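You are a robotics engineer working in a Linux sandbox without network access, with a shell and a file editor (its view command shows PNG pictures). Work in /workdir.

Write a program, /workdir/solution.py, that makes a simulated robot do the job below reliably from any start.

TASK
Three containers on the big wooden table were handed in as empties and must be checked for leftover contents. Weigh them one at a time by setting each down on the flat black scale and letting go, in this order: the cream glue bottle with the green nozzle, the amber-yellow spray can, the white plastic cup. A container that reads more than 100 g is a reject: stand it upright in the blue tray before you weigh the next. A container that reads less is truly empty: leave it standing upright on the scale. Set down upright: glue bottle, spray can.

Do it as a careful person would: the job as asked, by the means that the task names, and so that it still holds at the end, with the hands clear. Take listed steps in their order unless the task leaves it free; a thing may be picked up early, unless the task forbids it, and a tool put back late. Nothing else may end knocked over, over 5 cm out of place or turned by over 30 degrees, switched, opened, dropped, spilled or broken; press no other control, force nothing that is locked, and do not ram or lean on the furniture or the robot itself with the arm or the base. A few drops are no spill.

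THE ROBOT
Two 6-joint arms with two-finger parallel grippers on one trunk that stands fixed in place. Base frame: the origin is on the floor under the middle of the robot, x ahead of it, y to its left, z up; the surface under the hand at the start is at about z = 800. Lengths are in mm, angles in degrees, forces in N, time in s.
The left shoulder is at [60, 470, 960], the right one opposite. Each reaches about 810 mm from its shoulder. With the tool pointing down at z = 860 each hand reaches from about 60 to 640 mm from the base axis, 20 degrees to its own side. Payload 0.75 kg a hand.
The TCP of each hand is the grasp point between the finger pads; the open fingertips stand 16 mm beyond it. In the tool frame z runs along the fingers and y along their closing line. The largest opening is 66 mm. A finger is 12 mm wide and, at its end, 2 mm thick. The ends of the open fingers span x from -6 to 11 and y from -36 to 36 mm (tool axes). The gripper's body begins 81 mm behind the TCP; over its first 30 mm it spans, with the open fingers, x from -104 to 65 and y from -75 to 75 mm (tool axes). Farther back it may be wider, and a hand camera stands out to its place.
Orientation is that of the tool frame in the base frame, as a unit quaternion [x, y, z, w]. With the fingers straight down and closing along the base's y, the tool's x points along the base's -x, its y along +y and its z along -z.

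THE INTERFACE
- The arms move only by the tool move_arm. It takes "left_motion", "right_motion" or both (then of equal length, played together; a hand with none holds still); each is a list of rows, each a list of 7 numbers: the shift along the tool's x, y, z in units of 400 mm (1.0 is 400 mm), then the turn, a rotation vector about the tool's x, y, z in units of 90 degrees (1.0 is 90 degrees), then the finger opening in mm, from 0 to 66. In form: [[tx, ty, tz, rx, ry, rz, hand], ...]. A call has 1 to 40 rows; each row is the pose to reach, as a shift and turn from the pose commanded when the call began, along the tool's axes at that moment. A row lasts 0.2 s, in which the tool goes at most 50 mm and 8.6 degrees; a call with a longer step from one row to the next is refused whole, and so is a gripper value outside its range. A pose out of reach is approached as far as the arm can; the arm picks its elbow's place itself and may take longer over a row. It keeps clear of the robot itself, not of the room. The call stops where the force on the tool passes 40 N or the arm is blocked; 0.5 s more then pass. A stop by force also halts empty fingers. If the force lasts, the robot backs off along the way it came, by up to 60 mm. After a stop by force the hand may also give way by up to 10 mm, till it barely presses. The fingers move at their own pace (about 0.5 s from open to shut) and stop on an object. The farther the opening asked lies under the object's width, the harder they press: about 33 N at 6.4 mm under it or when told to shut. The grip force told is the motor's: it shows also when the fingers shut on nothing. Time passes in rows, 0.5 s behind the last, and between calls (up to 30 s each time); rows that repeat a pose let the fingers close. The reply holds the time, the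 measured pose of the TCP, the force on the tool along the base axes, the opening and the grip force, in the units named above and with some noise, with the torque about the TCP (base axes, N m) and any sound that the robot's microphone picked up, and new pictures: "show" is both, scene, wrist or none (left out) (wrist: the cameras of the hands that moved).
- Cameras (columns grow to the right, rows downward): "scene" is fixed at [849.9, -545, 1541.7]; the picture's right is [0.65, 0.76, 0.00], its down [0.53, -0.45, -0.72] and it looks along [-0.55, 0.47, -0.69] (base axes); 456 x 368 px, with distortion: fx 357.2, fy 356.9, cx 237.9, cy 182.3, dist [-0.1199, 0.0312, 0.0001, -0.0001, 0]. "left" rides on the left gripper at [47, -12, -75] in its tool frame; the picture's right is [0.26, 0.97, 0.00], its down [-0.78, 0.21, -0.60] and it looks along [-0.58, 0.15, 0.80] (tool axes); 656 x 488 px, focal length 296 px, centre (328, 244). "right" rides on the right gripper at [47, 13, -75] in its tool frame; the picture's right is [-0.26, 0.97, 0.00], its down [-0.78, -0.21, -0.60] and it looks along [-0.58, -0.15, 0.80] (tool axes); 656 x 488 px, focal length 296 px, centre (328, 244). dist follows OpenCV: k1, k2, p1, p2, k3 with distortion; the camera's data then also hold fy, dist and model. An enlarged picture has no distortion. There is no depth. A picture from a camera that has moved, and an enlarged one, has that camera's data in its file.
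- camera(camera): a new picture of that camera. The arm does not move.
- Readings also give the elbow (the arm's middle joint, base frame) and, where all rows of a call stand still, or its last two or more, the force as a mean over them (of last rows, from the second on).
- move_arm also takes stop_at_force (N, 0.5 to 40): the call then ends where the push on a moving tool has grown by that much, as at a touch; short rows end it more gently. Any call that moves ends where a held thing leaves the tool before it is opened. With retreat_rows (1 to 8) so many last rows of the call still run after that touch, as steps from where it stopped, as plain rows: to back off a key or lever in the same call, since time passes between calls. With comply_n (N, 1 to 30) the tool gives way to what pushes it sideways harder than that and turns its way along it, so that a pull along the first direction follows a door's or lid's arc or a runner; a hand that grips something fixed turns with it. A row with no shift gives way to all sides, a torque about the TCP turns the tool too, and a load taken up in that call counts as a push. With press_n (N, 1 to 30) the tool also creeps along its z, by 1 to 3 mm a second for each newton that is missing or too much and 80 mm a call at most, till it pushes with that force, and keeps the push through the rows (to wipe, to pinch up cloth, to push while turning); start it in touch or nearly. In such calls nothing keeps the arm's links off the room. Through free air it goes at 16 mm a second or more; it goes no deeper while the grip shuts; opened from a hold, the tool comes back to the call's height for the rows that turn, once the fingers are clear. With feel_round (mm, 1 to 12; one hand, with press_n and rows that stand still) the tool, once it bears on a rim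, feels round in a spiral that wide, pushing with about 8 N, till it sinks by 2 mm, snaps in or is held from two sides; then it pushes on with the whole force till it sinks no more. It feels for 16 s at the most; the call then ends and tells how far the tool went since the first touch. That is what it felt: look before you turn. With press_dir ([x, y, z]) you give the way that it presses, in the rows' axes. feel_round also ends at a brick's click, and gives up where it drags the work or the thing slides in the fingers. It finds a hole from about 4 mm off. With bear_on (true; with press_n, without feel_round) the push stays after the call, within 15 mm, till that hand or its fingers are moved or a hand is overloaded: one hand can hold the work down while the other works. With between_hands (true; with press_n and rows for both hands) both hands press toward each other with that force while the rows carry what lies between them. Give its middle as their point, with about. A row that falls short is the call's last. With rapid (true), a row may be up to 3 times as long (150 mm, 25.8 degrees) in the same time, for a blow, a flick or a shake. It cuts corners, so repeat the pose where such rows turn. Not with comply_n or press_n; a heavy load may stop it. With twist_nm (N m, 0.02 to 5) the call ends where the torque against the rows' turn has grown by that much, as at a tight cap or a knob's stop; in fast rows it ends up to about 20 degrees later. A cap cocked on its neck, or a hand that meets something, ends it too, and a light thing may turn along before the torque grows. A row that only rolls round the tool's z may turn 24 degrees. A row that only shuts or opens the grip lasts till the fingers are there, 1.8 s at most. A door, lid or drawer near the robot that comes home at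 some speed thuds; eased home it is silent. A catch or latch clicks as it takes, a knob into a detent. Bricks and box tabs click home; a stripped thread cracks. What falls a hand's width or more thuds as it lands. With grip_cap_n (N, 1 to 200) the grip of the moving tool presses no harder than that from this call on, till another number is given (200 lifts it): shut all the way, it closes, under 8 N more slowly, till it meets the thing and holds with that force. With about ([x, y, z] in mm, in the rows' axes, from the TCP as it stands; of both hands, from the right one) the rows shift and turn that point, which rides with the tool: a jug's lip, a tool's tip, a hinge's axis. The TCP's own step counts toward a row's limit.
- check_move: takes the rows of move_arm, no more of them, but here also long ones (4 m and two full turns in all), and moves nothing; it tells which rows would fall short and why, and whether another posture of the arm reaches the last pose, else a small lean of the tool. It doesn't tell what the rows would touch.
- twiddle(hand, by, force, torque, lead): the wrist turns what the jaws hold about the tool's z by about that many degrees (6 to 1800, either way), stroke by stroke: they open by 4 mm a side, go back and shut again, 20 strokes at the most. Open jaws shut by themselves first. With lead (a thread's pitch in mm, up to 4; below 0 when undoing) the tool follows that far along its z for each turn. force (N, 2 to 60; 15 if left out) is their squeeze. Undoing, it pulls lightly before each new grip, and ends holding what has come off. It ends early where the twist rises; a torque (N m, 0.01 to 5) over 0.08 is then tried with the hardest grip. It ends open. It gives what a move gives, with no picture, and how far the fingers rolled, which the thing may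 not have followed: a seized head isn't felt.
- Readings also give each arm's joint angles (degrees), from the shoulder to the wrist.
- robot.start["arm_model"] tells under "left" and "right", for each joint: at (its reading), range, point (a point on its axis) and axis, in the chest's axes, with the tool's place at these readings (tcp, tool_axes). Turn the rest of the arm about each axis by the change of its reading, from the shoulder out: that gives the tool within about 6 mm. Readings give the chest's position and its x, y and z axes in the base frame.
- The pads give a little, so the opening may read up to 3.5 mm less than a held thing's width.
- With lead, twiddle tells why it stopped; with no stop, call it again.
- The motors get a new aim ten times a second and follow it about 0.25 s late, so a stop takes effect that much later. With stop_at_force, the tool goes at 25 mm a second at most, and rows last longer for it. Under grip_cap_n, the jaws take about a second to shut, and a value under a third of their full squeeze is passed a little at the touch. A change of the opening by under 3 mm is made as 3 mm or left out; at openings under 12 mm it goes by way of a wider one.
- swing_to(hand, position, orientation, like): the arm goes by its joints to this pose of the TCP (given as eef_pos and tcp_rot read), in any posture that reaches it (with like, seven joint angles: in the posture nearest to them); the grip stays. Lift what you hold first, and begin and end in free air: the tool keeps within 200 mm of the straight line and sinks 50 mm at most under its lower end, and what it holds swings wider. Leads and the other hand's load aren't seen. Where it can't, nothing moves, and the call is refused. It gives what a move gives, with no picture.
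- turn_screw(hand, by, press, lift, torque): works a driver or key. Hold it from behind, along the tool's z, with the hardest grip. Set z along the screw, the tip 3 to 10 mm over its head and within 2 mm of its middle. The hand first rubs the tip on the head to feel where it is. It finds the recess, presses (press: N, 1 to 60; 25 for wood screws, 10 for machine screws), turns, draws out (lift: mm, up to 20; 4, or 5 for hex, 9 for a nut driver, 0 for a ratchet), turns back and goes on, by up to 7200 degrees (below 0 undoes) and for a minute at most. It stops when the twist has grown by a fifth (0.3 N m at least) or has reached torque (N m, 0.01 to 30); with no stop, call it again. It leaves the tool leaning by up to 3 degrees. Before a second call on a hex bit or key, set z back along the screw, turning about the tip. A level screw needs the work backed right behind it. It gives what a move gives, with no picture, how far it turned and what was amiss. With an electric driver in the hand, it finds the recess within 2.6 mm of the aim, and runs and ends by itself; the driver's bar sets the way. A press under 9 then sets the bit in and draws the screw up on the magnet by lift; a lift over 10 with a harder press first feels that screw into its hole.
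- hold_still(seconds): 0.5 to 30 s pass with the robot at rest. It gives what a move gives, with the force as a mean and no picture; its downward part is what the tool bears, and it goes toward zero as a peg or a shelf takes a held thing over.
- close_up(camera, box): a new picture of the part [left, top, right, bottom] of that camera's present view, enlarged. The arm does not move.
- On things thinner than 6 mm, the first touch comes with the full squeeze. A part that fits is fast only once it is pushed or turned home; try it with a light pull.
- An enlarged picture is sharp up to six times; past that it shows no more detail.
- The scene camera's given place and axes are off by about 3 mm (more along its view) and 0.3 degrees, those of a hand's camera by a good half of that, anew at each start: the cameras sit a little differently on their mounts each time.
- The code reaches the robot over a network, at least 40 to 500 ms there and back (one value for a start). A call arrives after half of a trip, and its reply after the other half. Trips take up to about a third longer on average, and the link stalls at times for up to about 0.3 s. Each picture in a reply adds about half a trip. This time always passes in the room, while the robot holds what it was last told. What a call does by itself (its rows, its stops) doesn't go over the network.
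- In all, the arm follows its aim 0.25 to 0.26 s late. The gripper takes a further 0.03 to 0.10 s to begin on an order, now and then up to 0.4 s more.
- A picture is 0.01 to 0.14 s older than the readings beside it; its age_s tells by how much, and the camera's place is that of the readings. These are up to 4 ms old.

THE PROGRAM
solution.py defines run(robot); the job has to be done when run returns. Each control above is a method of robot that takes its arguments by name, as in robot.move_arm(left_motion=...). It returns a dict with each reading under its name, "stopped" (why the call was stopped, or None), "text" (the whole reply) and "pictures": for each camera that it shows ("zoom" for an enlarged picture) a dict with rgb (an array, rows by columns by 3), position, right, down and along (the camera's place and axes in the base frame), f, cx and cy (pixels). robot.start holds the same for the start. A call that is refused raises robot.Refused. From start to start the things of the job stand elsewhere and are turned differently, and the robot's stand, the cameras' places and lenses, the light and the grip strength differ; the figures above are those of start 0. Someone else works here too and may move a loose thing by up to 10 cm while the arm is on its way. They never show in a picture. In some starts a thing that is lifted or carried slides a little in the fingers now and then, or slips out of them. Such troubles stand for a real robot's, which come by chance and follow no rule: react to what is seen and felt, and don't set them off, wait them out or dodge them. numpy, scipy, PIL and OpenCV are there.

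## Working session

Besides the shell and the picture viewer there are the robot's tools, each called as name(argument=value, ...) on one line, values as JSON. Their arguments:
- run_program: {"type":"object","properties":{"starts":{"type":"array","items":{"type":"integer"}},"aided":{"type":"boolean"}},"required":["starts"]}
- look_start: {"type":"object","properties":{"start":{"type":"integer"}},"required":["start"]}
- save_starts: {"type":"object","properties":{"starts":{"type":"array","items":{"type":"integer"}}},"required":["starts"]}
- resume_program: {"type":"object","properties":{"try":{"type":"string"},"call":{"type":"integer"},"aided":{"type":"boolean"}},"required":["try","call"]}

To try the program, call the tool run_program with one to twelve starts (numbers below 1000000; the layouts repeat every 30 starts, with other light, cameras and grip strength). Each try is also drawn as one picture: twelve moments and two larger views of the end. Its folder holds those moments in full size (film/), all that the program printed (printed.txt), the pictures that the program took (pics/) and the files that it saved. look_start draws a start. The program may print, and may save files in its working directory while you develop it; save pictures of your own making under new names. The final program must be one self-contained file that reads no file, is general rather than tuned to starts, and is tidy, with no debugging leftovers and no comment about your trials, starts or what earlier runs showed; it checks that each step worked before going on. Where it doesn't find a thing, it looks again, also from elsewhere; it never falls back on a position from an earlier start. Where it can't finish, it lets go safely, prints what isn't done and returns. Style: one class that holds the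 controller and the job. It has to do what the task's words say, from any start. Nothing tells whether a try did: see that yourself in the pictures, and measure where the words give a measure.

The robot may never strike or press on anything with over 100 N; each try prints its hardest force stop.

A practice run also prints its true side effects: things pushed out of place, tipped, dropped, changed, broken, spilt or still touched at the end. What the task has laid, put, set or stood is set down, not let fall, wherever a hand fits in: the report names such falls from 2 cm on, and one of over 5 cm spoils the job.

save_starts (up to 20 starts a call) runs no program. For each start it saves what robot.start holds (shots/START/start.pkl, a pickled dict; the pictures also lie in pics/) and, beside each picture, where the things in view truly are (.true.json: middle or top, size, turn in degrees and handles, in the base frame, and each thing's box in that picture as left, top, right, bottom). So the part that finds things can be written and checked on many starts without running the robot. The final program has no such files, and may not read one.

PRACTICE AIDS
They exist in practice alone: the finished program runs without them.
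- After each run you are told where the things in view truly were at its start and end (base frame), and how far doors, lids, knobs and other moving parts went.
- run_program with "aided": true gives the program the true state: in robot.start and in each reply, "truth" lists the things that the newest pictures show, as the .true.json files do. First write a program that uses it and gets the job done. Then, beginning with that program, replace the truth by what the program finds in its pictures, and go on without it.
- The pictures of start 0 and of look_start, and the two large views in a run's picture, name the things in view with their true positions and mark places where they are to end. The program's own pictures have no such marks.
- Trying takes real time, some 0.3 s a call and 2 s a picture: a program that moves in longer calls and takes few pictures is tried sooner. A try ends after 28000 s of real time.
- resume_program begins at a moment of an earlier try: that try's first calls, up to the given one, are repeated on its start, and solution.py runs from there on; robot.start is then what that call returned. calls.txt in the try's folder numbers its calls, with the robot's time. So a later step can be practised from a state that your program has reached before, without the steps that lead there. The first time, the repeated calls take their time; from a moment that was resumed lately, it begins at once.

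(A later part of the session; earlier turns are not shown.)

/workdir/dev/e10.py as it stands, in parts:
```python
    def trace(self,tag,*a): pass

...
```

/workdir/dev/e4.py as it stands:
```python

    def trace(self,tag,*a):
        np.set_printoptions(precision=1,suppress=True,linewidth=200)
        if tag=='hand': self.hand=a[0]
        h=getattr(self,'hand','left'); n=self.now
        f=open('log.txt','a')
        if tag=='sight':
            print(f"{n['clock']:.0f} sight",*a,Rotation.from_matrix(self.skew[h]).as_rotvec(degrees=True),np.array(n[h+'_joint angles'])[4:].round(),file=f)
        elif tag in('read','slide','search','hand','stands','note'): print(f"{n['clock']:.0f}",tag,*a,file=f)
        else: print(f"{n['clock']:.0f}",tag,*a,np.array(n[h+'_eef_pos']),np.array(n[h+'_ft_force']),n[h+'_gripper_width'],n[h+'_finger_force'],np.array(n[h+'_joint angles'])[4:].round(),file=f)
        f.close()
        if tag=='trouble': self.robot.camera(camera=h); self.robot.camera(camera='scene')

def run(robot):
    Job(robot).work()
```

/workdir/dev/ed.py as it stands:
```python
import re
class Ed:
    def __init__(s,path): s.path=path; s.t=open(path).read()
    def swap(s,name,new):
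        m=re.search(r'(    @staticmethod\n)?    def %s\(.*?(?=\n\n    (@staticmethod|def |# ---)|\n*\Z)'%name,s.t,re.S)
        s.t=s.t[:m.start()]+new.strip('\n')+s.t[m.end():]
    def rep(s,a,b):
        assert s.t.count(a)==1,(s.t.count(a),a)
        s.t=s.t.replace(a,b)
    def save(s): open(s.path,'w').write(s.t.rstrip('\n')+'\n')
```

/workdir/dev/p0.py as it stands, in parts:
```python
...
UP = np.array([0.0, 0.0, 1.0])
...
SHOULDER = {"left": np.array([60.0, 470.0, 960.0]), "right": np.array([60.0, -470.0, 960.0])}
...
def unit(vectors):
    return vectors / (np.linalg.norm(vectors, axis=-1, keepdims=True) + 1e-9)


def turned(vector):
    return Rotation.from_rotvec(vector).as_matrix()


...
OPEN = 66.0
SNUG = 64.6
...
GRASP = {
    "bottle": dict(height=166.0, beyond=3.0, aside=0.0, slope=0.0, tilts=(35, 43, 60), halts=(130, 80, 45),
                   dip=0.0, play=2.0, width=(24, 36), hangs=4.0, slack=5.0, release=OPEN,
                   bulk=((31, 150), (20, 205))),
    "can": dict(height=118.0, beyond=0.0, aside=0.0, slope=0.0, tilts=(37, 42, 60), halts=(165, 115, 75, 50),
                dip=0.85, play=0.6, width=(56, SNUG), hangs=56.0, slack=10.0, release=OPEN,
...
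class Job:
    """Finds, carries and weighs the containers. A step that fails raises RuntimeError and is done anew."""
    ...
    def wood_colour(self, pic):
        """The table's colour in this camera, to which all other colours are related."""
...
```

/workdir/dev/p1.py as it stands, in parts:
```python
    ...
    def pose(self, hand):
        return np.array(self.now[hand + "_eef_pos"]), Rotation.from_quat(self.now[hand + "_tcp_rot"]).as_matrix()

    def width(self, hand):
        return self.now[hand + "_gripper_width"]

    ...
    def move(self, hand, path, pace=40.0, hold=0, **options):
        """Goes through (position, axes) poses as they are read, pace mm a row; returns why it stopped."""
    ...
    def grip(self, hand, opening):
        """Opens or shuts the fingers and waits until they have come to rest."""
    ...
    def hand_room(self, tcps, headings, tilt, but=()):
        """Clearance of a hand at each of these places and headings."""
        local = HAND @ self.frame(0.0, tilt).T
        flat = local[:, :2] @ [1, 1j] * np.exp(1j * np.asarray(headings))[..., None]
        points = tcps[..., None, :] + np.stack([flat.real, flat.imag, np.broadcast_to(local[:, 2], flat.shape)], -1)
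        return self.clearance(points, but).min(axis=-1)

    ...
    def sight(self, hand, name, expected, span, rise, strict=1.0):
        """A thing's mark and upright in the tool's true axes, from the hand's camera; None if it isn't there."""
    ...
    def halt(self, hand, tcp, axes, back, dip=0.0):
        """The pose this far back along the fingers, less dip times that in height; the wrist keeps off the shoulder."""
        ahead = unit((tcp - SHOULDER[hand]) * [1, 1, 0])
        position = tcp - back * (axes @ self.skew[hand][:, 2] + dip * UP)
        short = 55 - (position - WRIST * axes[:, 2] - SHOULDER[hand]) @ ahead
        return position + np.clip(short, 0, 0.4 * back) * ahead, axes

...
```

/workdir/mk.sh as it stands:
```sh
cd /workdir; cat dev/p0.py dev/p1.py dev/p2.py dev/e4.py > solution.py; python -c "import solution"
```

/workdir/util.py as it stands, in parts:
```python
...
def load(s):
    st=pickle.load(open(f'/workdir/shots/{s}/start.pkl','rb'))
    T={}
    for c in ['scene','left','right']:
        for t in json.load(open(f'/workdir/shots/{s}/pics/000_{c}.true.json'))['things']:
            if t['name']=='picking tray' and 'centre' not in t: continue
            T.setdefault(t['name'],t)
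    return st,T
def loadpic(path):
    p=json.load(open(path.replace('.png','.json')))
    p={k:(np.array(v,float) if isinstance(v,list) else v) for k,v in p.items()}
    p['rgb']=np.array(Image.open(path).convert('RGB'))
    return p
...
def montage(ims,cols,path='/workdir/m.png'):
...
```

```bash
cd /workdir && awk '$2>203 && $2<262' runs/031_start113/calls.txt | tr '\n' ';'; ls runs/031_start113/pics/*.png | sed 's/.*\///' | tr '\n' ' ' | cut -c500-1500; grep -E "^2[0-6][0-9] " runs/031_start113/log.txt | cut -c1-150; ls runs/031_start113/film
```

```text
126 206.3 s move_arm;127 206.7 s camera;128 207.4 s camera;129 209.3 s hold_still;130 211.1 s move_arm;131 212.2 s move_arm;132 215.2 s move_arm;133 218.1 s move_arm;134 219.7 s move_arm;135 221.2 s move_arm;136 224.7 s move_arm;137 225.1 s camera;138 225.9 s camera;139 226.5 s camera;140 228.6 s move_arm;141 230.2 s move_arm;142 232.1 s move_arm;143 233.6 s move_arm;144 237.1 s move_arm;145 239.4 s move_arm;146 239.8 s camera;147 243.3 s move_arm;148 243.7 s camera;149 245.8 s move_arm;150 246.2 s camera;151 247.9 s move_arm;152 248.3 s camera;153 250.3 s move_arm;154 250.7 s camera;155 252.2 s move_arm;156 252.7 s camera;157 254.2 s move_arm;158 254.6 s camera;159 256.1 s move_arm;160 256.5 s camera;161 258.9 s move_arm;162 260.0 s move_arm;163 261.7 s move_arm;2_left.png 134_left.png 137_left.png 139_left.png 145_scene.png 148_left.png 152_scene.png 153_left.png 163_left.png 164_left.png 165_scene.png 173_scene.png 175_left.png 177_left.png 179_left.png 181_left.png 183_left.png 186_left.png 188_left.png 197_left.png 199_left.png 201_left.png 203_left.png 208_scene.png 211_left.png 214_scene.png 215_left.png 225_left.png 227_scene.png 229_left.png 230_zoom.png 231_left.png 232_zoom.png 234_scene.png 236_right.png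 238_right.png 240_right.png 242_right.png 244_right.png 254_right.png 256_right.png 258_right.png 262_right.png 264_right.png 271_right.png 273_right.png 276_right.png 278_right.png 280_right.png 282_right.png 289_right.png 292_right.png 294_right.png 296_right.png 298_right.png 302_scene.png 306_right.png 309_scene.png 310_right.png 323_right.png 325_scene.png 327_left.png 329_left.png 331_left.png 333_left.png 337_scene.png 340_left.png 343_scene.png 344_left.png 352_left.png 354_scene.png 356_left.png 357_zoom.png 358_left.png 359
206 carried [ 6.7 -0.4 51.3] [480.2  -8.8 990.7] [-17.3  20.3  -8.5] 63.6 24.9 [-3. 39. -8.]
206 search scene scale 0.4 [439.6  31.  800.    0. ]
206 slide can 0.71 [ 1.5 -2.4 -0.3]
218 down [ 4.1 -3.  -5.7] [481.3  -9.9 933.8] [ 3.2 -3.6  6.8] 63.6 25.2 [ 0. 31. -9.]
225 trouble it is not seen standing where it was put [ 419.    78.7 1034. ] [ 2.  -3.7 -6.8] 66.0 0.1 [  2.  40. -12.]
239 search scene scale 0.41 [441.3  28.1 800.   -0. ]
239 search scene tray 0.8 [ 358.3 -298.4  800.    -0.1]
239 search scene bottle 0.94 [ 414.2 -392.5  804.     0. ]
239 search scene can 0.55 [423.6  57.5 818.    0. ]
239 search scene cup 0.73 [297.7 -43.6 800.    0. ]
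239 hand left scale
243 sight left can [ 33.2 -12.4 162.3] -0.2 [424.3  60.  809.5] 0.67 [ 3.5  0.  -2.8] [ 1. 39. -7.]
246 sight left can [  1.8 -10.4 113.5] -0.2 [419.3  56.2 811.2] 0.59 [ 5.4 -0.4 -1.3] [ 1. 29. -8.]
248 sight left can [-11.1  -5.2  73.5] 2.3 [419.3  55.2 811.4] 0.56 [ 5.8 -0.9 -0.5] [ 1. 25. -9.]
250 sight left can [-29.3   0.1  17.9] 1.4 [421.5  55.6 812.9] 0.72 [ 4.8 -1.4 -1.3] [ 1. 15. -9.]
252 sight left can [-28.4   0.4  17.6] 1.9 [421.6  55.1 812.5] 0.71 [ 4.9 -1.5 -1.2] [ 2. 15. -9.]
254 sight left can [-27.5  -0.8  17.4] 0.8 [421.3  55.3 812.4] 0.69 [ 4.9 -1.5 -1. ] [  2.  15. -10.]
256 sight left can [-27.1  -1.9  17.5] -0.2 [421.5  54.8 812.4] 0.68 [ 5.  -1.6 -1. ] [  3.  15. -10.]
260 in 42 0 [-1.5 -0.6  0.8] [423.   55.4 929.6] [-9.9 13.9 -1.4] 65.6 0.5 [ 0. 19. -7.]
262 grip [422.3  54.3 929.9] [-10.8  12.3   0.3] 65.2 24.0 [ 1. 19. -8.]
00_0s.png
01_30s.png
02_70s.png
03_100s.png
04_136s.png
05_190s.png
06_253s.png
07_314s.png
08_379s.png
09_428s.png
10_487s.png
11_516s.png
```

```bash
cd /workdir && python - <<'EOF'
from util import *
r='runs/031_start113/pics/'
ims=[cv2.resize(loadpic(r+n+'.png')['rgb'],(520,400),interpolation=cv2.INTER_AREA) for n in ('148_left','153_left','163_left','164_left','165_scene','173_scene')]
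montage(ims,3)
EOF
```

```text
(no output)
```

View /workdir/m.png

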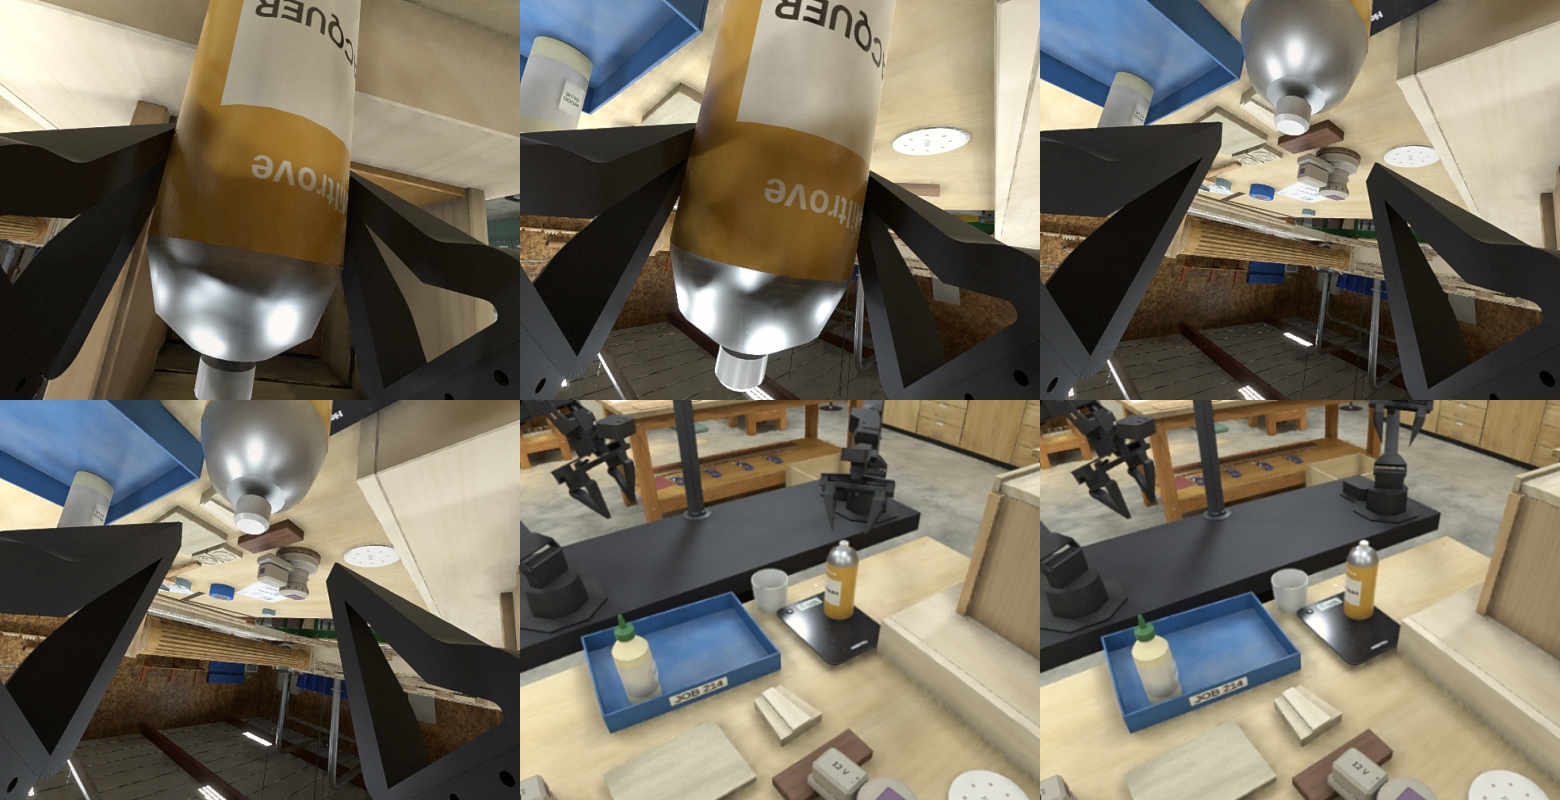

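```bash
cd /workdir && cat > drag.py <<'EOF'
import glob,re,numpy as np,sys
def vec(s): return np.array(s.split(),float)
rows=[]
for f in sorted(glob.glob('runs/*_start*/log.txt')):
    if int(f[5:8])<int(sys.argv[1]): continue
    hand=None;name=None;down=None;w=None
    for l in open(f):
        t=l.split()
        if t[1]=='hand': hand=t[2]
        if t[1]=='slide': name=t[2]
        if t[1]=='down' and name=='can':
            v=re.findall(r'\[(.*?)\]',l); down=(hand,vec(v[1]),vec(v[0]),l.split(']')[3].split()[0],vec(v[2]))
        if t[1]=='search' and t[3]=='can' and down and float(t[4])>0.3:
            p=vec(re.findall(r'\[(.*?)\]',l)[0])[:2]; h,tcp,e,w,F=down; down=None
            u=np.array([60,470 if h=='left' else -470])-tcp[:2]; u/=np.linalg.norm(u)
            d=p-tcp[:2]; rows.append((round(d@u),round(d@[-u[1],u[0]]),h,w,f[5:-8]))
for h in('left','right'):
    r=[x for x in rows if x[2]==h]; print(h,len(r),np.percentile([x[0] for x in r],[0,10,50,90,100]))
    print('  ',[(a,b,w,n) for a,b,_,w,n in sorted(r,reverse=True)[:7]])
EOF
python drag.py 12
```

```text
left 52 [-18.  -11.9  -2.    5.9  89. ]
   [(89, -1, '63.6', '031_start113'), (17, 1, '64.0', '017_start48'), (12, -10, '64.2', '014_start17'), (9, 3, '63.5', '017_start45'), (6, -2, '63.6', '017_start43'), (6, -11, '63.8', '016_start17'), (5, 3, '64.3', '031_start110')]
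right 41 [-24. -12.  -1.   8.  14.]
   [(14, -19, '63.5', '014_start17'), (13, 17, '64.0', '016_start23'), (10, -5, '64.5', '014_start20'), (9, -1, '64.6', '014_start2'), (8, -23, '63.2', '012_start7'), (5, -3, '63.4', '031_start110'), (5, -4, '64.4', '029_start50')]
```

```bash
cd /workdir && prev=""; for n in 005 007 009 012 014 015 016 017 018; do f=$(ls runs/${n}_start*/solution.py | head -1); cur=$(sed -n '/def let_go/,/^$/p' $f); if [ "$cur" != "$prev" ]; then echo "== $n"; echo "$cur"; grep -A2 '"can": dict(height' $f; fi; prev="$cur"; done; grep -h -v -E "^(bottle|can|cup): [0-9]+ g|^Done" runs/01[0-7]_start*/printed.txt | sort | uniq -c | sort -rn | head -20 | cut -c1-150
```

```text
== 012
    def let_go(self, hand, name):
        """Opens the fingers and backs the hand off along them; out of the cup it rises first."""
        self.grip(hand, GRASP[name]["release"])
        self.hold = None
        tcp, axes = self.pose(hand)
        first = UP if name == "cup" else -axes @ self.skew[hand][:, 2]
        path = [(tcp + first * far, axes) for far in (5, 10, 20, 30, 40, 50, 65)]
        self.move(hand, path + [self.halt(hand, tcp, axes, GRASP[name]["halts"][0])], 25.0)
    "can": dict(height=118.0, beyond=0.0, aside=0.0, slope=0.0, tilts=(37, 42, 60), halts=(165, 115, 72, 42),
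                play=0.6, width=(56, 65.6), slack=10.0, release=OPEN, bulk=((33, 165), (20, 192))),
    "cup": dict(height=66.0, beyond=6.0, aside=39.5, slope=4.0, tilts=(20, 25, 45), halts=(150, 95, 55),
== 014
    def let_go(self, hand, name):
        """Opens the fingers and backs the hand off along them; out of the cup it rises first."""
        self.grip(hand, GRASP[name]["release"])
        tcp, axes = self.pose(hand)
        first = UP if name == "cup" else -axes @ self.skew[hand][:, 2]
        path = [(tcp + first * far, axes) for far in (5, 10, 20, 30, 40, 50, 65)]
        self.move(hand, path + [self.halt(hand, tcp, axes, GRASP[name]["halts"][0])], 25.0)
    "can": dict(height=118.0, beyond=0.0, aside=0.0, slope=0.0, tilts=(37, 42, 60), halts=(165, 115, 72, 42),
                play=0.6, width=(56, 65.0), slack=10.0, release=OPEN, bulk=((33, 165), (20, 192))),
    "cup": dict(height=66.0, beyond=6.0, aside=39.5, slope=4.0, tilts=(20, 25, 45), halts=(150, 95, 55),
== 015
    def let_go(self, hand, name):
        """Opens the fingers and backs the hand off along them; out of the cup it rises first."""
        self.grip(hand, GRASP[name]["release"])
        tcp, axes = self.pose(hand)
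        first = UP if name == "cup" else -axes @ self.skew[hand][:, 2] - GRASP[name]["dip"] * UP
        path = [(tcp + first * far, axes) for far in (5, 10, 20, 30, 40, 50, 65)]
        self.move(hand, path + [self.halt(hand, tcp, axes, GRASP[name]["halts"][0])], 25.0)
    "can": dict(height=118.0, beyond=0.0, aside=0.0, slope=0.0, tilts=(37, 42, 60), halts=(165, 115, 75, 50),
                dip=0.85, play=0.6, width=(56, 64.6), slack=10.0, release=OPEN, bulk=((33, 165), (20, 192))),
    "cup": dict(height=66.0, beyond=6.0, aside=39.5, slope=4.0, tilts=(20, 25, 45), halts=(150, 95, 55),
      7 Traceback (most recent call last):
      6   File "solution.py", line 449, in follow
      6     raise RuntimeError(stopped or f"the {hand} hand fell short by {miss:.0f} mm")
      6 
      4 can: it moved away between the fingers
      4   File "solution.py", line 479, in park
      4   File "solution.py", line 474, in travel
      4   File "<frozen runpy>", line 88, in _run_code
      4   File "<frozen runpy>", line 203, in _run_module_as_main
      4     ~~~~~~~~~~~~~~~^^
      4     ~~~~~~~~~~~^^^^^^^^^^^^^^^^^^^^^^^^^^^^^^^^^^^^^^^^^^^^^^^^^^^^^^^^
      4     ~~~~~~~~~~~^^^^^^^^^^^^^^^^^^^^^^^^^^^^^^^^^^^^^^^^^^^^^
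      4     ~~~~~~~~~^^^^^^
      4     self.travel(hand, place, self.frame(self.heading(hand, place), 25))
      4     self.park(hand)
      4     self.follow(hand, path + [(position, axes)], 45.0, 30.0)
      4     Job(robot).work()
      3 can: the grip missed
```

```bash
cd /workdir && grep -v -E "^(bottle|can|cup): [0-9]+ g|^Done" runs/01[2-5]_start*/printed.txt | grep -v -E "File|\^|self\.|raise|Trace|runpy|Job|:$" | cut -c1-150 | head -30; for r in runs/014_start*; do if grep -q "trouble" $r/log.txt; then echo $r; grep -B6 -A3 trouble $r/log.txt | grep -v -E " (search|sight) " | cut -c1-150 | head -14; fi; done | head -60
```

```text
runs/012_start24/printed.txt:can: it doesn't stand where it was put
runs/012_start24/printed.txt:RuntimeError: the can is not seen standing anywhere
runs/012_start5/printed.txt:bottle: the grip missed
runs/012_start5/printed.txt:bottle: stopped in row 3 (right hand): the held thing left the tool; the commanded pose is now the measured one
runs/013_start16/printed.txt:first (63.7, 31.0) (137.0, [498.0, 237.0, 888.0], 0)
runs/013_start16/printed.txt:turn 4 (63.9, 31.3) (136.0, [498.0, 236.0, 888.0], 0) -51.7
runs/013_start16/printed.txt:turn 8 (64.9, 31.2) (136.0, [498.0, 236.0, 888.0], 0) -56.4
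runs/013_start16/printed.txt:turn 12 (65.1, 31.0) (136.0, [499.0, 236.0, 888.0], 0) -60.3
runs/013_start16/printed.txt:turn 16 (65.3, 29.2) (133.0, [499.0, 235.0, 888.0], 0) -63.8
runs/013_start16/printed.txt:turn 20 (65.1, 30.2) (131.0, [499.0, 235.0, 888.0], 0) -68.2
runs/013_start16/printed.txt:turn 24 (64.6, 31.0) (132.0, [500.0, 236.0, 888.0], 0) -72.0
runs/013_start16/printed.txt:turn 28 (63.9, 31.3) (132.0, [501.0, 236.0, 888.0], 0) -76.3
runs/013_start16/printed.txt:depth -12 -13.6 (63.7, 31.2) (161.0, [496.0, 238.0, 888.0], 0)
runs/013_start16/printed.txt:depth -8 -6.6 (63.5, 30.9) (164.0, [499.0, 236.0, 888.0], 0)
runs/013_start16/printed.txt:depth -4 -4.9 (63.5, 31.2) (164.0, [500.0, 237.0, 888.0], 0)
runs/013_start16/printed.txt:depth 0 1.2 (63.5, 30.7) (164.0, [500.0, 235.0, 888.0], 0)
runs/013_start16/printed.txt:depth 5 6.3 (63.2, 30.8) (164.0, [500.0, 235.0, 888.0], 0)
runs/013_start16/printed.txt:depth 10 10.0 (63.2, 31.0) (163.0, [500.0, 234.0, 888.0], 0)
runs/013_start16/printed.txt:depth 15 16.2 (61.2, 31.6) (163.0, [501.0, 233.0, 888.0], 0)
runs/013_start16/printed.txt:depth 20 20.1 (60.3, 31.0) (163.0, [502.0, 232.0, 888.0], 0)
runs/013_start24/printed.txt:first (63.6, 26.7) (-179.0, [546.0, 222.0, 888.0], 0)
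runs/013_start24/printed.txt:turn 4 (64.0, 26.9) (-180.0, [546.0, 221.0, 888.0], 0) -66.4
runs/013_start24/printed.txt:turn 8 (64.7, 26.9) (180.0, [546.0, 221.0, 888.0], 0) -70.1
runs/013_start24/printed.txt:turn 12 (65.1, 26.4) (179.0, [546.0, 221.0, 888.0], 0) -74.1
runs/013_start24/printed.txt:turn 16 (65.5, 25.5) (178.0, [546.0, 220.0, 888.0], 0) -78.5
runs/013_start24/printed.txt:turn 20 (65.5, 26.5) (174.0, [546.0, 220.0, 888.0], 0) -82.7
runs/013_start24/printed.txt:turn 24 (65.5, 25.9) (171.0, [546.0, 219.0, 888.0], 0) -86.1
runs/013_start24/printed.txt:turn 28 (65.5, 25.7) (167.0, [547.0, 220.0, 888.0], 0) -90.6
runs/013_start24/printed.txt:depth -12 -11.3 (64.0, 27.0) (-175.0, [548.0, 223.0, 888.0], 0)
runs/013_start24/printed.txt:depth -8 -7.2 (64.0, 27.2) (-175.0, [548.0, 222.0, 888.0], 0)
runs/014_start17
158 in 40 0 [-1.3 -1.   2.9] [461.7 -38.  932.3] [2.3 2.9 4.6] 66.1 0.1 [-0. 26. -0.]
161 grip [460.3 -40.  925.5] [-2.5 -2.3  3.8] 63.8 32.9 [-0. 26. -0.]
166 slide can 0.58 [  8.7   9.5 -27.1]
166 trouble it slid in the fingers [459.8 -39.5 988.4] [  3.7   5.8 -11.6] 64.2 33.0 [ 0. 37. -0.]
--
212 ease [11.5  7.6  1.1] [  10.5    6.9 -103.4] 0.5 [487.9  -8.4 921.5] [-10.1 -14.7  -2.3] 66.1 0.0 [-32.  27.  44.]
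217 grip [499.1  -0.5 923.5] [-12.4 -14.3   1.1] 63.5 32.8 [-30.  28.  41.]
222 slide can 0.44 [1.1 2.2 1.3]
226 trouble stopped in row 11 (right hand): the held thing left the tool; the commanded pose is now the measured one [ 504.2  -98.5 1003. ] [-0.5  0.3
--
298 in 43 0 [-0.5  0.7  0.6] [ 301.8 -113.   892.1] [-7.4 18.6  1.4] 66.1 0.0 [  9.  22. -11.]
301 grip [ 301.5 -114.9  893. ] [-5.6  9.7  2.8] 0.0 26.2 [ 10.  22. -12.]
301 trouble the grip missed [ 301.5 -114.9  893. ] [-5.6  9.7  2.8] 0.0 26.2 [ 10.  22. -12.]
runs/014_start2
106 in 41 0 [ 3.2 -0.1  1.3] [382.8 249.4 915.3] [-10.2   8.    1.8] 66.0 0.0 [-3.  9.  4.]
109 grip [384.  248.5 915.1] [-9.7  4.9  1.1] 65.4 21.3 [-0.  9.  1.]
118 ease [ 2.2 -4.7  4. ] [   2.7   -1.5 -103.3] 0.52 [385.5 246.1 905.9] [ 6.7 -3.1 20.8] 66.1 0.2 [-57.  17.  74.]
125 grip [387.4 245.6 896.3] [-2.6  2.7 -0.3] 65.4 20.6 [-56.  17.  73.]
133 trouble it moved away between the fingers [389.7 243.4 887.3] [ 0.9  3.5 16.8] 66.1 1.0 [-60.  30.  94.]
--
154 in 42 0 [ 1.8  0.6 -0.8] [384.5 239.8 917.4] [-9.9  8.3  1.9] 66.0 0.0 [-1.  8.  2.]
157 grip [385.7 239.5 917.3] [-10.1   6.1   1.5] 65.4 21.1 [ 2.  8. -1.]
161 trouble out of reach [387.4 240.6 917.7] [-5.3  4.8  0.9] 66.0 0.0 [-12.   8.  14.]
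runs/014_start20
183 in 39 0 [-0.1  0.5 -0.3] [337.8 -20.8 863.8] [-8.2 12.   4.4] 66.0 0.0 [ 12.  16. -10.]
186 grip [338.3 -22.2 864. ] [-4.7 10.2  2.7] 6.3 33.6 [ 12.  16. -10.]
189 slide cup 0.58 [  6.3  -9.1 -19.8]
189 trouble it slid in the fingers [338.5 -23.3 911.3] [-0.5  1.2 -9.3] 3.3 32.6 [ 8. 23. -6.]
runs/014_start6
101 in 40 0 [ 2.2 -0.1  0.3] [524.  313.8 917.5] [-12.8   4.7   1.7] 65.9 0.0 [-1. 15.  1.]
104 grip [525.7 314.1 917.3] [-10.5   5.1   1.6] 65.4 28.2 [-2. 15.  3.]
110 ease [ 3.1 -0.7  2.4] [   1.7   -0.1 -105.6] 0.7 [527.7 313.  907.8] [-5.3  2.   9.4] 65.9 0.0 [-43.  20.  57.]
113 grip [527.8 312.8 906.4] [-10.7   3.5   6.8] 65.5 27.3 [-43.  20.  57.]
121 trouble it moved away between the fingers [529.3 313.6 894. ] [ 6.7 -2.5 -6.5] 65.9 0.1 [-53.  32.  82.]
--
141 in 40 0 [-1.1 -0.8  2.2] [522.9 309.1 915.4] [-10.3   4.6   1.5] 65.9 0.1 [-0. 14.  1.]
143 grip [523.4 308.7 914.5] [-7.1  2.3  4.6] 65.4 27.5 [ 0. 14.  0.]
152 trouble the left hand fell short by 14 mm [520.3 311.4 891.5] [ 2.5 -3.   5.3] 65.9 0.1 [-42.  19.  57.]
runs/014_start8
131 in 44 0 [-0.1 -1.6 -1.9] [496.6 193.1 923.5] [-10.2   6.8   3.7] 65.9 0.8 [  3.  12. -12.]
135 grip [497.5 192.6 922.1] [-9.9  6.9  2.7] 65.1 29.0 [  2.  12. -12.]
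143 ease [ 7.1 -1.9  2.8] [   5.2   -1.2 -108. ] 0.66 [498.4 190.8 914.4] [-8.8  4.8  9.2] 65.9 0.4 [-49.  18.  54.]
146 grip [502.5 189.5 910.7] [-3.8  2.1  8.6] 65.5 29.8 [-48.  18.  53.]
153 ease [ 8.1 -0.1  2.1] [  6.7   0.9 -93.5] 0.57 [505.  188.6 902.1] [ 6.1 -3.2 12.2] 65.9 0.2 [-58.  31.  75.]
162 grip [512.5 193.  895.9] [ 2.1 -1.2  1.2] 65.5 28.5 [-57.  31.  74.]
162 trouble the grip missed [512.5 193.  895.9] [ 2.1 -1.2  1.2] 65.5 28.5 [-57.  31.  74.]
--
186 in 43 0 [-0.7 -0.6  0.1] [488.6 201.3 922.1] [-9.5  7.3  2.6] 65.9 0.0 [ 0. 12. -9.]
189 grip [489.5 199.6 922.1] [-9.5  8.1  1.7] 64.4 30.4 [-0. 12. -8.]
195 slide can 0.64 [  1.5  -0.6 -47.2]
195 trouble it slid in the fingers [491.  198.4 972. ] [ 6.2 -3.1 -5.2] 63.2 29.8 [-4. 21. -3.]
--
286 in 39 0 [ 1.4 -0.2  0.3] [458.2 -33.8 932. ] [ -9.4 -12.1   1.9] 65.9 0.0 [-1. 28.  2.]
```

```bash
cd /workdir && grep -E "^1[89][0-9] sight" runs/031_start113/log.txt | tail -1; cat > rel.sh <<'EOF'
# usage: rel.sh MODE
cat dev/p0.py dev/p1.py dev/p2.py dev/e4.py > solution.py
cat >> solution.py <<EOT

def run(robot):
    np.set_printoptions(precision=1,suppress=True)
    j=Job.__new__(Job); j.robot=robot; j.now=robot.start; h='left'
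    j.aim={k:j.pose(k)[1] for k in SHOULDER}; j.opening={h:0.0}; j.skew={h:turned(np.radians([4.5,-1,-1]))}
    def can(tag):
        r=robot.camera(camera='scene')
        print(tag,[ (t.get('centre'),t.get('yaw')) for t in r['truth'] if t['name']=='lacquer spray can'],j.pose(h)[0],j.width(h))
    can('start')
    j.grip(h,OPEN); can('open')
    tcp,axes=j.pose(h); true=axes@j.skew[h]
    first=-true[:,2]-0.85*UP
    if "$1"=='old':
        path=[(tcp+first*far,axes) for far in (5,10,20,30,40,50,65)]
    else:
        path=[(tcp+true[:,0]*far,axes) for far in (5,10,15,20,28)]
        path+=[(path[-1][0]+first*far,axes) for far in (10,20,35)]
    j.move(h,path+[j.halt(h,tcp,axes,165)],25.0); can('out')
EOT
EOF
sh rel.sh old
```

```text
187 sight left can [-31.9   1.   13.1] -0.0 [531.3 293.3 803.8] 0.67 [ 4.5  0.3 -3.4] [-52.  27.  67.]
```

resume_program(try="031_start113", call=133, aided=true)

```text
start 113: the program ran to its end; ended at 227 s after 6 calls; force stops 0; side effects: none; picture: runs/032_start113/film.png
truly, at the start (base frame, mm): glue bottle middle [339.0, 173.0, 902.0], turned -154.0 degrees; parts scale pan top [468.0, 25.0, 818.0], turned -90.0 degrees; picking tray top [362.0, -298.0, 804.0], turned 85.0 degrees; lacquer spray can middle [507.0, 308.0, 888.0], turned 91.0 degrees; mixing cup middle [298.0, -40.0, 840.0], turned -90.0 degrees; parts scale tare button middle [364.0, -30.0, 819.0], slid to -0.0 (shut 0.0, open 2.0); picking tray middle [362.0, -298.0, 825.0], turned 85.0 degrees; parts scale middle [450.0, 25.0, 809.0], turned -90.0 degrees; lacquer spray can nozzle middle [507.0, 308.0, 985.0], slid to -0.0 (shut 0.0, open 5.0); poplar keystone middle [600.0, -200.0, 815.0], turned -85.0 degrees; rough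 poplar panel middle [620.0, -410.0, 809.0], turned -88.0 degrees
truly, at the end (base frame, mm): glue bottle middle [417.0, -393.0, 906.0], turned 147.0 degrees; parts scale pan top [468.0, 25.0, 818.0], turned -90.0 degrees; picking tray top [362.0, -298.0, 804.0], turned 85.0 degrees; lacquer spray can middle [430.0, 60.0, 906.0], turned -11.0 degrees; mixing cup middle [298.0, -40.0, 840.0], turned -90.0 degrees; lacquer spray can nozzle middle [430.0, 60.0, 1003.0], slid to -0.0 (shut 0.0, open 5.0); parts scale middle [450.0, 25.0, 809.0], turned -90.0 degrees; parts scale tare button middle [364.0, -30.0, 819.0], slid to -0.0 (shut 0.0, open 2.0); picking tray middle [362.0, -298.0, 825.0], turned 85.0 degrees; poplar keystone middle [600.0, -200.0, 815.0], turned -85.0 degrees
truly, parts that move: parts scale tare button slides from 0 (shut) to 2 (open) mm: -0 at the start, -0 to -0 on the way, -0 at the end; lacquer spray can nozzle slides from 0 (shut) to 5 (open) mm: -0 at the start, -0 to -0 on the way, -0 at the end; cordless driver switch slides from 0 (shut) to 12 (open) mm: 0 at the start, 0 to 0 on the way, 0 at the end
start [([483.0, -7.0, 908.0], 9.0)] [481.5  -9.7 933.9] 63.6
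open [([477.0, 0.0, 906.0], -6.0)] [481.4  -9.4 932.8] 66.0
out [([430.0, 60.0, 906.0], -11.0)] [ 418.4   79.1 1033.1] 66.0
```

```bash
cd /workdir && sh rel.sh new
```

```text
(no output)
```

resume_program(try="031_start113", call=133, aided=true)

```text
start 113: the program ran to its end; ended at 227 s after 6 calls; force stops 0; side effects: lacquer spray can was let fall 5 cm into its place; picture: runs/033_start113/film.png
truly, at the start (base frame, mm): glue bottle middle [339.0, 173.0, 902.0], turned -154.0 degrees; parts scale pan top [468.0, 25.0, 818.0], turned -90.0 degrees; picking tray top [362.0, -298.0, 804.0], turned 85.0 degrees; lacquer spray can middle [507.0, 308.0, 888.0], turned 91.0 degrees; mixing cup middle [298.0, -40.0, 840.0], turned -90.0 degrees; parts scale tare button middle [364.0, -30.0, 819.0], slid to -0.0 (shut 0.0, open 2.0); picking tray middle [362.0, -298.0, 825.0], turned 85.0 degrees; parts scale middle [450.0, 25.0, 809.0], turned -90.0 degrees; lacquer spray can nozzle middle [507.0, 308.0, 985.0], slid to -0.0 (shut 0.0, open 5.0); poplar keystone middle [600.0, -200.0, 815.0], turned -85.0 degrees; rough poplar panel middle [620.0, -410.0, 809.0], turned -88.0 degrees
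truly, at the end (base frame, mm): glue bottle middle [417.0, -393.0, 906.0], turned 147.0 degrees; parts scale pan top [468.0, 25.0, 818.0], turned -90.0 degrees; picking tray top [362.0, -298.0, 804.0], turned 85.0 degrees; lacquer spray can middle [429.0, 71.0, 906.0], turned 0.0 degrees; mixing cup middle [298.0, -40.0, 840.0], turned -90.0 degrees; lacquer spray can nozzle middle [429.0, 71.0, 1003.0], slid to -0.0 (shut 0.0, open 5.0); parts scale middle [450.0, 25.0, 809.0], turned -90.0 degrees; parts scale tare button middle [364.0, -30.0, 819.0], slid to -0.0 (shut 0.0, open 2.0); picking tray middle [362.0, -298.0, 825.0], turned 85.0 degrees; poplar keystone middle [600.0, -200.0, 815.0], turned -85.0 degrees
truly, parts that move: parts scale tare button slides from 0 (shut) to 2 (open) mm: -0 at the start, -0 to -0 on the way, -0 at the end; lacquer spray can nozzle slides from 0 (shut) to 5 (open) mm: -0 at the start, -0 to -0 on the way, -0 at the end
start [([483.0, -7.0, 908.0], 9.0)] [481.5  -9.7 933.9] 63.6
open [([477.0, 0.0, 906.0], -6.0)] [481.4  -9.4 932.8] 66.0
out [([429.0, 71.0, 906.0], 0.0)] [ 417.3   81.1 1032.1] 66.0
```

```bash
cd /workdir && cat > rel.sh <<'EOF'
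# usage: rel.sh DOWN TWIST
cat dev/p0.py dev/p1.py dev/p2.py dev/e4.py > solution.py
cat >> solution.py <<EOT

def run(robot):
    np.set_printoptions(precision=1,suppress=True)
    j=Job.__new__(Job); j.robot=robot; j.now=robot.start; h='left'
    j.aim={k:j.pose(k)[1] for k in SHOULDER}; j.opening={h:0.0}; j.skew={h:turned(np.radians([4.5,-1,-1]))}
    def can(tag):
        r=robot.camera(camera='scene'); a=j.pose(h)[1]
        print(tag,[ (t.get('centre'),t.get('yaw')) for t in r['truth'] if t['name']=='lacquer spray can'],j.pose(h)[0],j.width(h),round(np.degrees(np.arctan2(a[1,2],a[0,2]))))
    for k in range(3):
        j.grip(h,OPEN); j.grip(h,0.0); can('regrip'); w=j.width(h); j.grip(h,OPEN)
        if w<=SNUG: break
        tcp,axes=j.pose(h)
        j.move(h,[(tcp-$1*s*UP,turned(np.radians($2)*s*UP)@axes) for s in np.linspace(0.2,1,5)]); can('helix')
        j.move(h,[(tcp,j.pose(h)[1])],5.0); can('up')
    tcp,axes=j.pose(h); true=axes@j.skew[h]
    first=-true[:,2]-0.85*UP
    path=[(tcp+first*far,axes) for far in (5,10,20,30,40,50,65)]
    j.move(h,path+[j.halt(h,tcp,axes,165)],25.0); can('out')
EOT
EOF
sh rel.sh 12 15
```

```text
(no output)
```

resume_program(try="031_start113", call=133, aided=true)

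```text
start 113: the program ran to its end; ended at 232 s after 9 calls; force stops 0; side effects: none; picture: runs/034_start113/film.png
truly, at the start (base frame, mm): glue bottle middle [339.0, 173.0, 902.0], turned -154.0 degrees; parts scale pan top [468.0, 25.0, 818.0], turned -90.0 degrees; picking tray top [362.0, -298.0, 804.0], turned 85.0 degrees; lacquer spray can middle [507.0, 308.0, 888.0], turned 91.0 degrees; mixing cup middle [298.0, -40.0, 840.0], turned -90.0 degrees; parts scale tare button middle [364.0, -30.0, 819.0], slid to -0.0 (shut 0.0, open 2.0); picking tray middle [362.0, -298.0, 825.0], turned 85.0 degrees; parts scale middle [450.0, 25.0, 809.0], turned -90.0 degrees; lacquer spray can nozzle middle [507.0, 308.0, 985.0], slid to -0.0 (shut 0.0, open 5.0); poplar keystone middle [600.0, -200.0, 815.0], turned -85.0 degrees; rough poplar panel middle [620.0, -410.0, 809.0], turned -88.0 degrees
truly, at the end (base frame, mm): glue bottle middle [417.0, -393.0, 906.0], turned 147.0 degrees; parts scale pan top [468.0, 25.0, 818.0], turned -90.0 degrees; picking tray top [362.0, -298.0, 804.0], turned 85.0 degrees; lacquer spray can middle [439.0, 58.0, 906.0], turned -1.0 degrees; mixing cup middle [298.0, -40.0, 840.0], turned -90.0 degrees; lacquer spray can nozzle middle [439.0, 58.0, 1003.0], slid to -0.0 (shut 0.0, open 5.0); parts scale middle [450.0, 25.0, 809.0], turned -90.0 degrees; parts scale tare button middle [364.0, -30.0, 819.0], slid to -0.0 (shut 0.0, open 2.0); picking tray middle [362.0, -298.0, 825.0], turned 85.0 degrees; poplar keystone middle [600.0, -200.0, 815.0], turned -85.0 degrees
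truly, parts that move: parts scale tare button slides from 0 (shut) to 2 (open) mm: -0 at the start, -0 to -0 on the way, -0 at the end; lacquer spray can nozzle slides from 0 (shut) to 5 (open) mm: -0 at the start, -0 to -0 on the way, -0 at the end
regrip [([477.0, 1.0, 906.0], -6.0)] [481.2  -9.5 932.6] 62.0 -49
out [([439.0, 58.0, 906.0], -1.0)] [ 421.4   78.4 1036.9] 66.0 -49
```

```bash
cd /workdir && cat > rel.sh <<'EOF'
cat dev/p0.py dev/p1.py dev/p2.py dev/e4.py > solution.py
cat >> solution.py <<EOT

def run(robot):
    import pickle
    np.set_printoptions(precision=1,suppress=True)
    st=dict(robot.start); st['pictures']=pickle.load(open('/workdir/st113.pkl','rb')) if False else {c:robot.camera(camera=c)['pictures'][c] for c in ('scene','left','right')}
    class R:
        start=st
        def __getattr__(s,k): return getattr(robot,k)
    j=Job(R()); h='left'; j.wood['left']=np.array($(python - <<'PY'
import solution as S
from util import *
j=S.Job.__new__(S.Job); print(j.wood_colour(loadpic('runs/031_start113/pics/000_left.png')).round().tolist())
PY
),np.float32)
    j.opening[h]=0.0; j.skew[h]=turned(np.radians([4.5,-1,-1]))
    foot=np.array([481.,-8,815])
    def can(tag):
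        r=robot.camera(camera='scene'); tcp,a=j.pose(h); true=a@j.skew[h]; ahead=unit(true[:,2]*[1,1,0])
        s=j.sight(h,'can',np.array([*(tcp[:2]+10*ahead[:2]),815]),25,10,strict=0.75)
        print(tag,[ (t.get('centre'),t.get('yaw')) for t in r['truth'] if t['name'].startswith('lacquer')],tcp,j.width(h),round(np.degrees(np.arctan2(a[1,2],a[0,2]))),j.q,s and (round(true@s['mark']@ahead,1),round(np.degrees(true@s['up']@ahead),1)))
$(cat body.txt)
EOT
EOF
cat > body.txt <<'EOF'
    j.grip(h,OPEN); can('open')
    tcp,axes=j.pose(h); true=axes@j.skew[h]
    first=-true[:,2]-0.85*UP
    j.move(h,[(tcp+first*far,axes) for far in (5,10,20,30,40,50,65)],25.0); can('level')
    tcp,axes=j.pose(h); ahead=unit(true[:,2]*[1,1,0])
    j.move(h,[(tcp+ahead*14,axes)],5.0); can('in')
    tcp,axes=j.pose(h)
    j.move(h,[(tcp,turned(np.radians(15)*UP)@axes)],5.0); can('twist')
    tcp,axes=j.pose(h); true=axes@j.skew[h]
    first=-true[:,2]-0.85*UP
    j.move(h,[(tcp+first*far,axes) for far in (5,10,20,30,40,50,65)],25.0); can('level')
EOF
sh mk.sh; sh rel.sh; tail -22 solution.py | head -8
```

```text
    st=dict(robot.start); st['pictures']=pickle.load(open('/workdir/st113.pkl','rb')) if False else {c:robot.camera(camera=c)['pictures'][c] for c in ('scene','left','right')}
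    class R:
        start=st
        def __getattr__(s,k): return getattr(robot,k)
    j=Job(R()); h='left'; j.wood['left']=np.array([190.0, 177.0, 142.0],np.float32)
    j.opening[h]=0.0; j.skew[h]=turned(np.radians([4.5,-1,-1]))
    foot=np.array([481.,-8,815])
    def can(tag):
```

resume_program(try="031_start113", call=133, aided=true)

```text
start 113: the program ran to its end; ended at 238 s after 19 calls; force stops 0; side effects: none; picture: runs/035_start113/film.png
truly, at the start (base frame, mm): glue bottle middle [339.0, 173.0, 902.0], turned -154.0 degrees; parts scale pan top [468.0, 25.0, 818.0], turned -90.0 degrees; picking tray top [362.0, -298.0, 804.0], turned 85.0 degrees; lacquer spray can middle [507.0, 308.0, 888.0], turned 91.0 degrees; mixing cup middle [298.0, -40.0, 840.0], turned -90.0 degrees; parts scale tare button middle [364.0, -30.0, 819.0], slid to -0.0 (shut 0.0, open 2.0); picking tray middle [362.0, -298.0, 825.0], turned 85.0 degrees; parts scale middle [450.0, 25.0, 809.0], turned -90.0 degrees; lacquer spray can nozzle middle [507.0, 308.0, 985.0], slid to -0.0 (shut 0.0, open 5.0); poplar keystone middle [600.0, -200.0, 815.0], turned -85.0 degrees; rough poplar panel middle [620.0, -410.0, 809.0], turned -88.0 degrees
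truly, at the end (base frame, mm): glue bottle middle [417.0, -393.0, 906.0], turned 147.0 degrees; parts scale pan top [468.0, 25.0, 818.0], turned -90.0 degrees; picking tray top [362.0, -298.0, 804.0], turned 85.0 degrees; lacquer spray can middle [459.0, 24.0, 906.0], turned -3.0 degrees; mixing cup middle [298.0, -40.0, 840.0], turned -90.0 degrees; parts scale middle [450.0, 25.0, 809.0], turned -90.0 degrees; lacquer spray can nozzle middle [459.0, 24.0, 1003.0], slid to -0.0 (shut 0.0, open 5.0); parts scale tare button middle [364.0, -30.0, 819.0], slid to -0.0 (shut 0.0, open 2.0); poplar keystone middle [600.0, -200.0, 815.0], turned -85.0 degrees; picking tray middle [362.0, -298.0, 825.0], turned 85.0 degrees; walnut test board middle [730.0, -210.0, 811.0], turned -87.0 degrees; sander battery pack middle [784.0, -227.0, 880.0], turned 10.0 degrees
truly, parts that move: parts scale tare button slides from 0 (shut) to 2 (open) mm: -0 at the start, -0 to -0 on the way, -0 at the end; lacquer spray can nozzle slides from 0 (shut) to 5 (open) mm: -0 at the start, -0 to -0 on the way, -0 at the end
open [([477.0, 1.0, 906.0], -5.0), ([477.0, 1.0, 1003.0], None)] [481.5  -9.4 932.8] 66.0 -49 0.69 (np.float64(-4.2), np.float64(-0.7))
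level [([457.0, 29.0, 906.0], -5.0), ([457.0, 29.0, 1003.0], None)] [456.1  24.3 914.7] 66.0 -49 0.6 (np.float64(2.2), np.float64(-0.2))
in [([461.0, 25.0, 906.0], -4.0), ([461.0, 25.0, 1003.0], None)] [462.4  17.5 922.9] 66.0 -49 0.71 (np.float64(-1.9), np.float64(-2.7))
twist [([460.0, 25.0, 906.0], -3.0), ([460.0, 25.0, 1003.0], None)] [466.   19.4 923. ] 66.0 -34 0.58 (np.float64(-9.8), np.float64(-0.1))
level [([459.0, 24.0, 906.0], -3.0), ([459.0, 24.0, 1003.0], None)] [432.3  45.7 897.4] 66.0 -33 0.67 (np.float64(37.0), np.float64(-0.7))
```

```bash
cd /workdir && python - <<'EOF'
import sys; sys.path.insert(0,'dev')
from ed import Ed
e=Ed('dev/p1.py')
e.swap('let_go','''
    def unsnag(self, hand, name, height):
        """If the open fingertips have pulled the thing along, they go back in and turn off its corners. True if so."""
        tcp, axes = self.pose(hand)
        true = axes @ self.skew[hand]
        ahead = unit(true[:, 2] * [1, 1, 0])
        tcp[2] = height
        sight = self.sight(hand, name, tcp + 20 * ahead - (GRASP[name]["height"] + 8) * UP, 25, 20, strict=0.9)
        self.trace("note", "gap", self.q, sight and true @ sight["mark"], sight and true @ sight["mark"] @ ahead)
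        if sight is None or np.linalg.norm(true[:2] @ sight["mark"]) > 12:
            return False
        self.move(hand, [(tcp + (true @ sight["mark"] @ ahead + 12) * ahead, axes)], 5.0)
        heading, tilt = np.arctan2(ahead[1], ahead[0]), np.degrees(np.arccos(-axes[2, 2]))
        twist = max(np.radians([15, -15]), key=lambda turn: self.hand_room(tcp, heading + turn, tilt, (name, "scale")))
        self.move(hand, [(self.pose(hand)[0], turned(twist * UP) @ axes)])
        return True

    def let_go(self, hand, name):
        """Opens the fingers and backs the hand off; out of the cup it rises first, and the wide can is watched."""
        grasp = GRASP[name]
        self.grip(hand, grasp["release"])
        height = self.pose(hand)[0][2]
        for _ in range(4):
            tcp, axes = self.pose(hand)
            first = UP if name == "cup" else -axes @ self.skew[hand][:, 2] - grasp["dip"] * UP
            self.move(hand, [(tcp + first * far, axes) for far in (5, 10, 20, 30, 40, 50, 65)], 25.0)
            if name != "can" or not self.unsnag(hand, name, height):
                break
        self.move(hand, [self.halt(hand, tcp, axes, grasp["halts"][0])], 25.0)
''')
e.save()
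EOF
cat > body.txt <<'EOF'
    j.hand=h; j.let_go(h,'can'); print(open('log.txt').read()); can('out')
EOF
sh mk.sh; sh rel.sh
```

```text
(no output)
```

resume_program(try="031_start113", call=133, aided=true)

```text
start 113: the program ran to its end; ended at 237 s after 14 calls; force stops 0; side effects: none; picture: runs/036_start113/film.png
truly, at the start (base frame, mm): glue bottle middle [339.0, 173.0, 902.0], turned -154.0 degrees; parts scale pan top [468.0, 25.0, 818.0], turned -90.0 degrees; picking tray top [362.0, -298.0, 804.0], turned 85.0 degrees; lacquer spray can middle [507.0, 308.0, 888.0], turned 91.0 degrees; mixing cup middle [298.0, -40.0, 840.0], turned -90.0 degrees; parts scale tare button middle [364.0, -30.0, 819.0], slid to -0.0 (shut 0.0, open 2.0); picking tray middle [362.0, -298.0, 825.0], turned 85.0 degrees; parts scale middle [450.0, 25.0, 809.0], turned -90.0 degrees; lacquer spray can nozzle middle [507.0, 308.0, 985.0], slid to -0.0 (shut 0.0, open 5.0); poplar keystone middle [600.0, -200.0, 815.0], turned -85.0 degrees; rough poplar panel middle [620.0, -410.0, 809.0], turned -88.0 degrees
truly, at the end (base frame, mm): glue bottle middle [417.0, -393.0, 906.0], turned 147.0 degrees; parts scale pan top [468.0, 25.0, 818.0], turned -90.0 degrees; picking tray top [362.0, -298.0, 804.0], turned 85.0 degrees; lacquer spray can middle [455.0, 27.0, 906.0], turned -2.0 degrees; mixing cup middle [298.0, -40.0, 840.0], turned -90.0 degrees; lacquer spray can nozzle middle [455.0, 27.0, 1003.0], slid to -0.0 (shut 0.0, open 5.0); parts scale middle [450.0, 25.0, 809.0], turned -90.0 degrees; parts scale tare button middle [364.0, -30.0, 819.0], slid to -0.0 (shut 0.0, open 2.0); picking tray middle [362.0, -298.0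, 825.0], turned 85.0 degrees; poplar keystone middle [600.0, -200.0, 815.0], turned -85.0 degrees
truly, parts that move: parts scale tare button slides from 0 (shut) to 2 (open) mm: -0 at the start, -0 to -0 on the way, -0 at the end; lacquer spray can nozzle slides from 0 (shut) to 5 (open) mm: -0 at the start, -0 to -0 on the way, -0 at the end
225 note gap 0.56 [ 0.8 -2.  27.5] 2.1535636990703395
232 note gap 0.67 [ 21.  -20.3  30.5] 29.128833610252897

out [([455.0, 27.0, 906.0], -2.0), ([455.0, 27.0, 1003.0], None)] [ 385.8   89.6 1063.4] 66.0 -34 0.06 None
```

```bash
cd /workdir && cat runs/0[123]*_start*/log.txt | awk '$2=="read" && $4!="hidden" {k=($4==420||$4==390||$4==25)?"right":"wrong:"$4; print $3,k,$5}' | sort | uniq -c | awk '$3!="right" || $4<0.88' | tr '\n' ';'; echo; grep " read " runs/031_start114/log.txt; python - <<'EOF'
from util import *
import glob
fs=sorted(glob.glob('runs/031_start114/pics/*_zoom.png'))
montage([cv2.resize(loadpic(f)['rgb'],(300,300),interpolation=cv2.INTER_AREA) for f in fs],4)
EOF
```

```text
      2 left right 0.83;      1 left right 0.86;      5 left right 0.87;      2 scene right 0.85;      2 scene right 0.86;      2 scene right 0.87;      1 scene wrong:13 0.73;      1 scene wrong:14 0.21;      1 scene wrong:15 0.77;      1 scene wrong:1777 0.16;      1 scene wrong:4117 0.1;      2 scene wrong:690 0.86;      1 scene wrong:71 0.14;      1 scene wrong:710 0.7;      1 scene wrong:7112 0.1;      1 scene wrong:74 0.27;      1 scene wrong:7477 0.1;      1 scene wrong:77 0.49;      1 scene wrong:770 0.61;      2 scene wrong:777 0.06;      1 scene wrong:777 0.13;      1 scene wrong:777 0.48;      1 scene wrong:777 0.49;
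40 read scene hidden
42 read left 420 0.87
42 read left 420 0.87
127 read scene hidden
129 read left 390 0.83
129 read left 390 0.83
212 read scene 25 0.93
212 read scene 25 0.93
```

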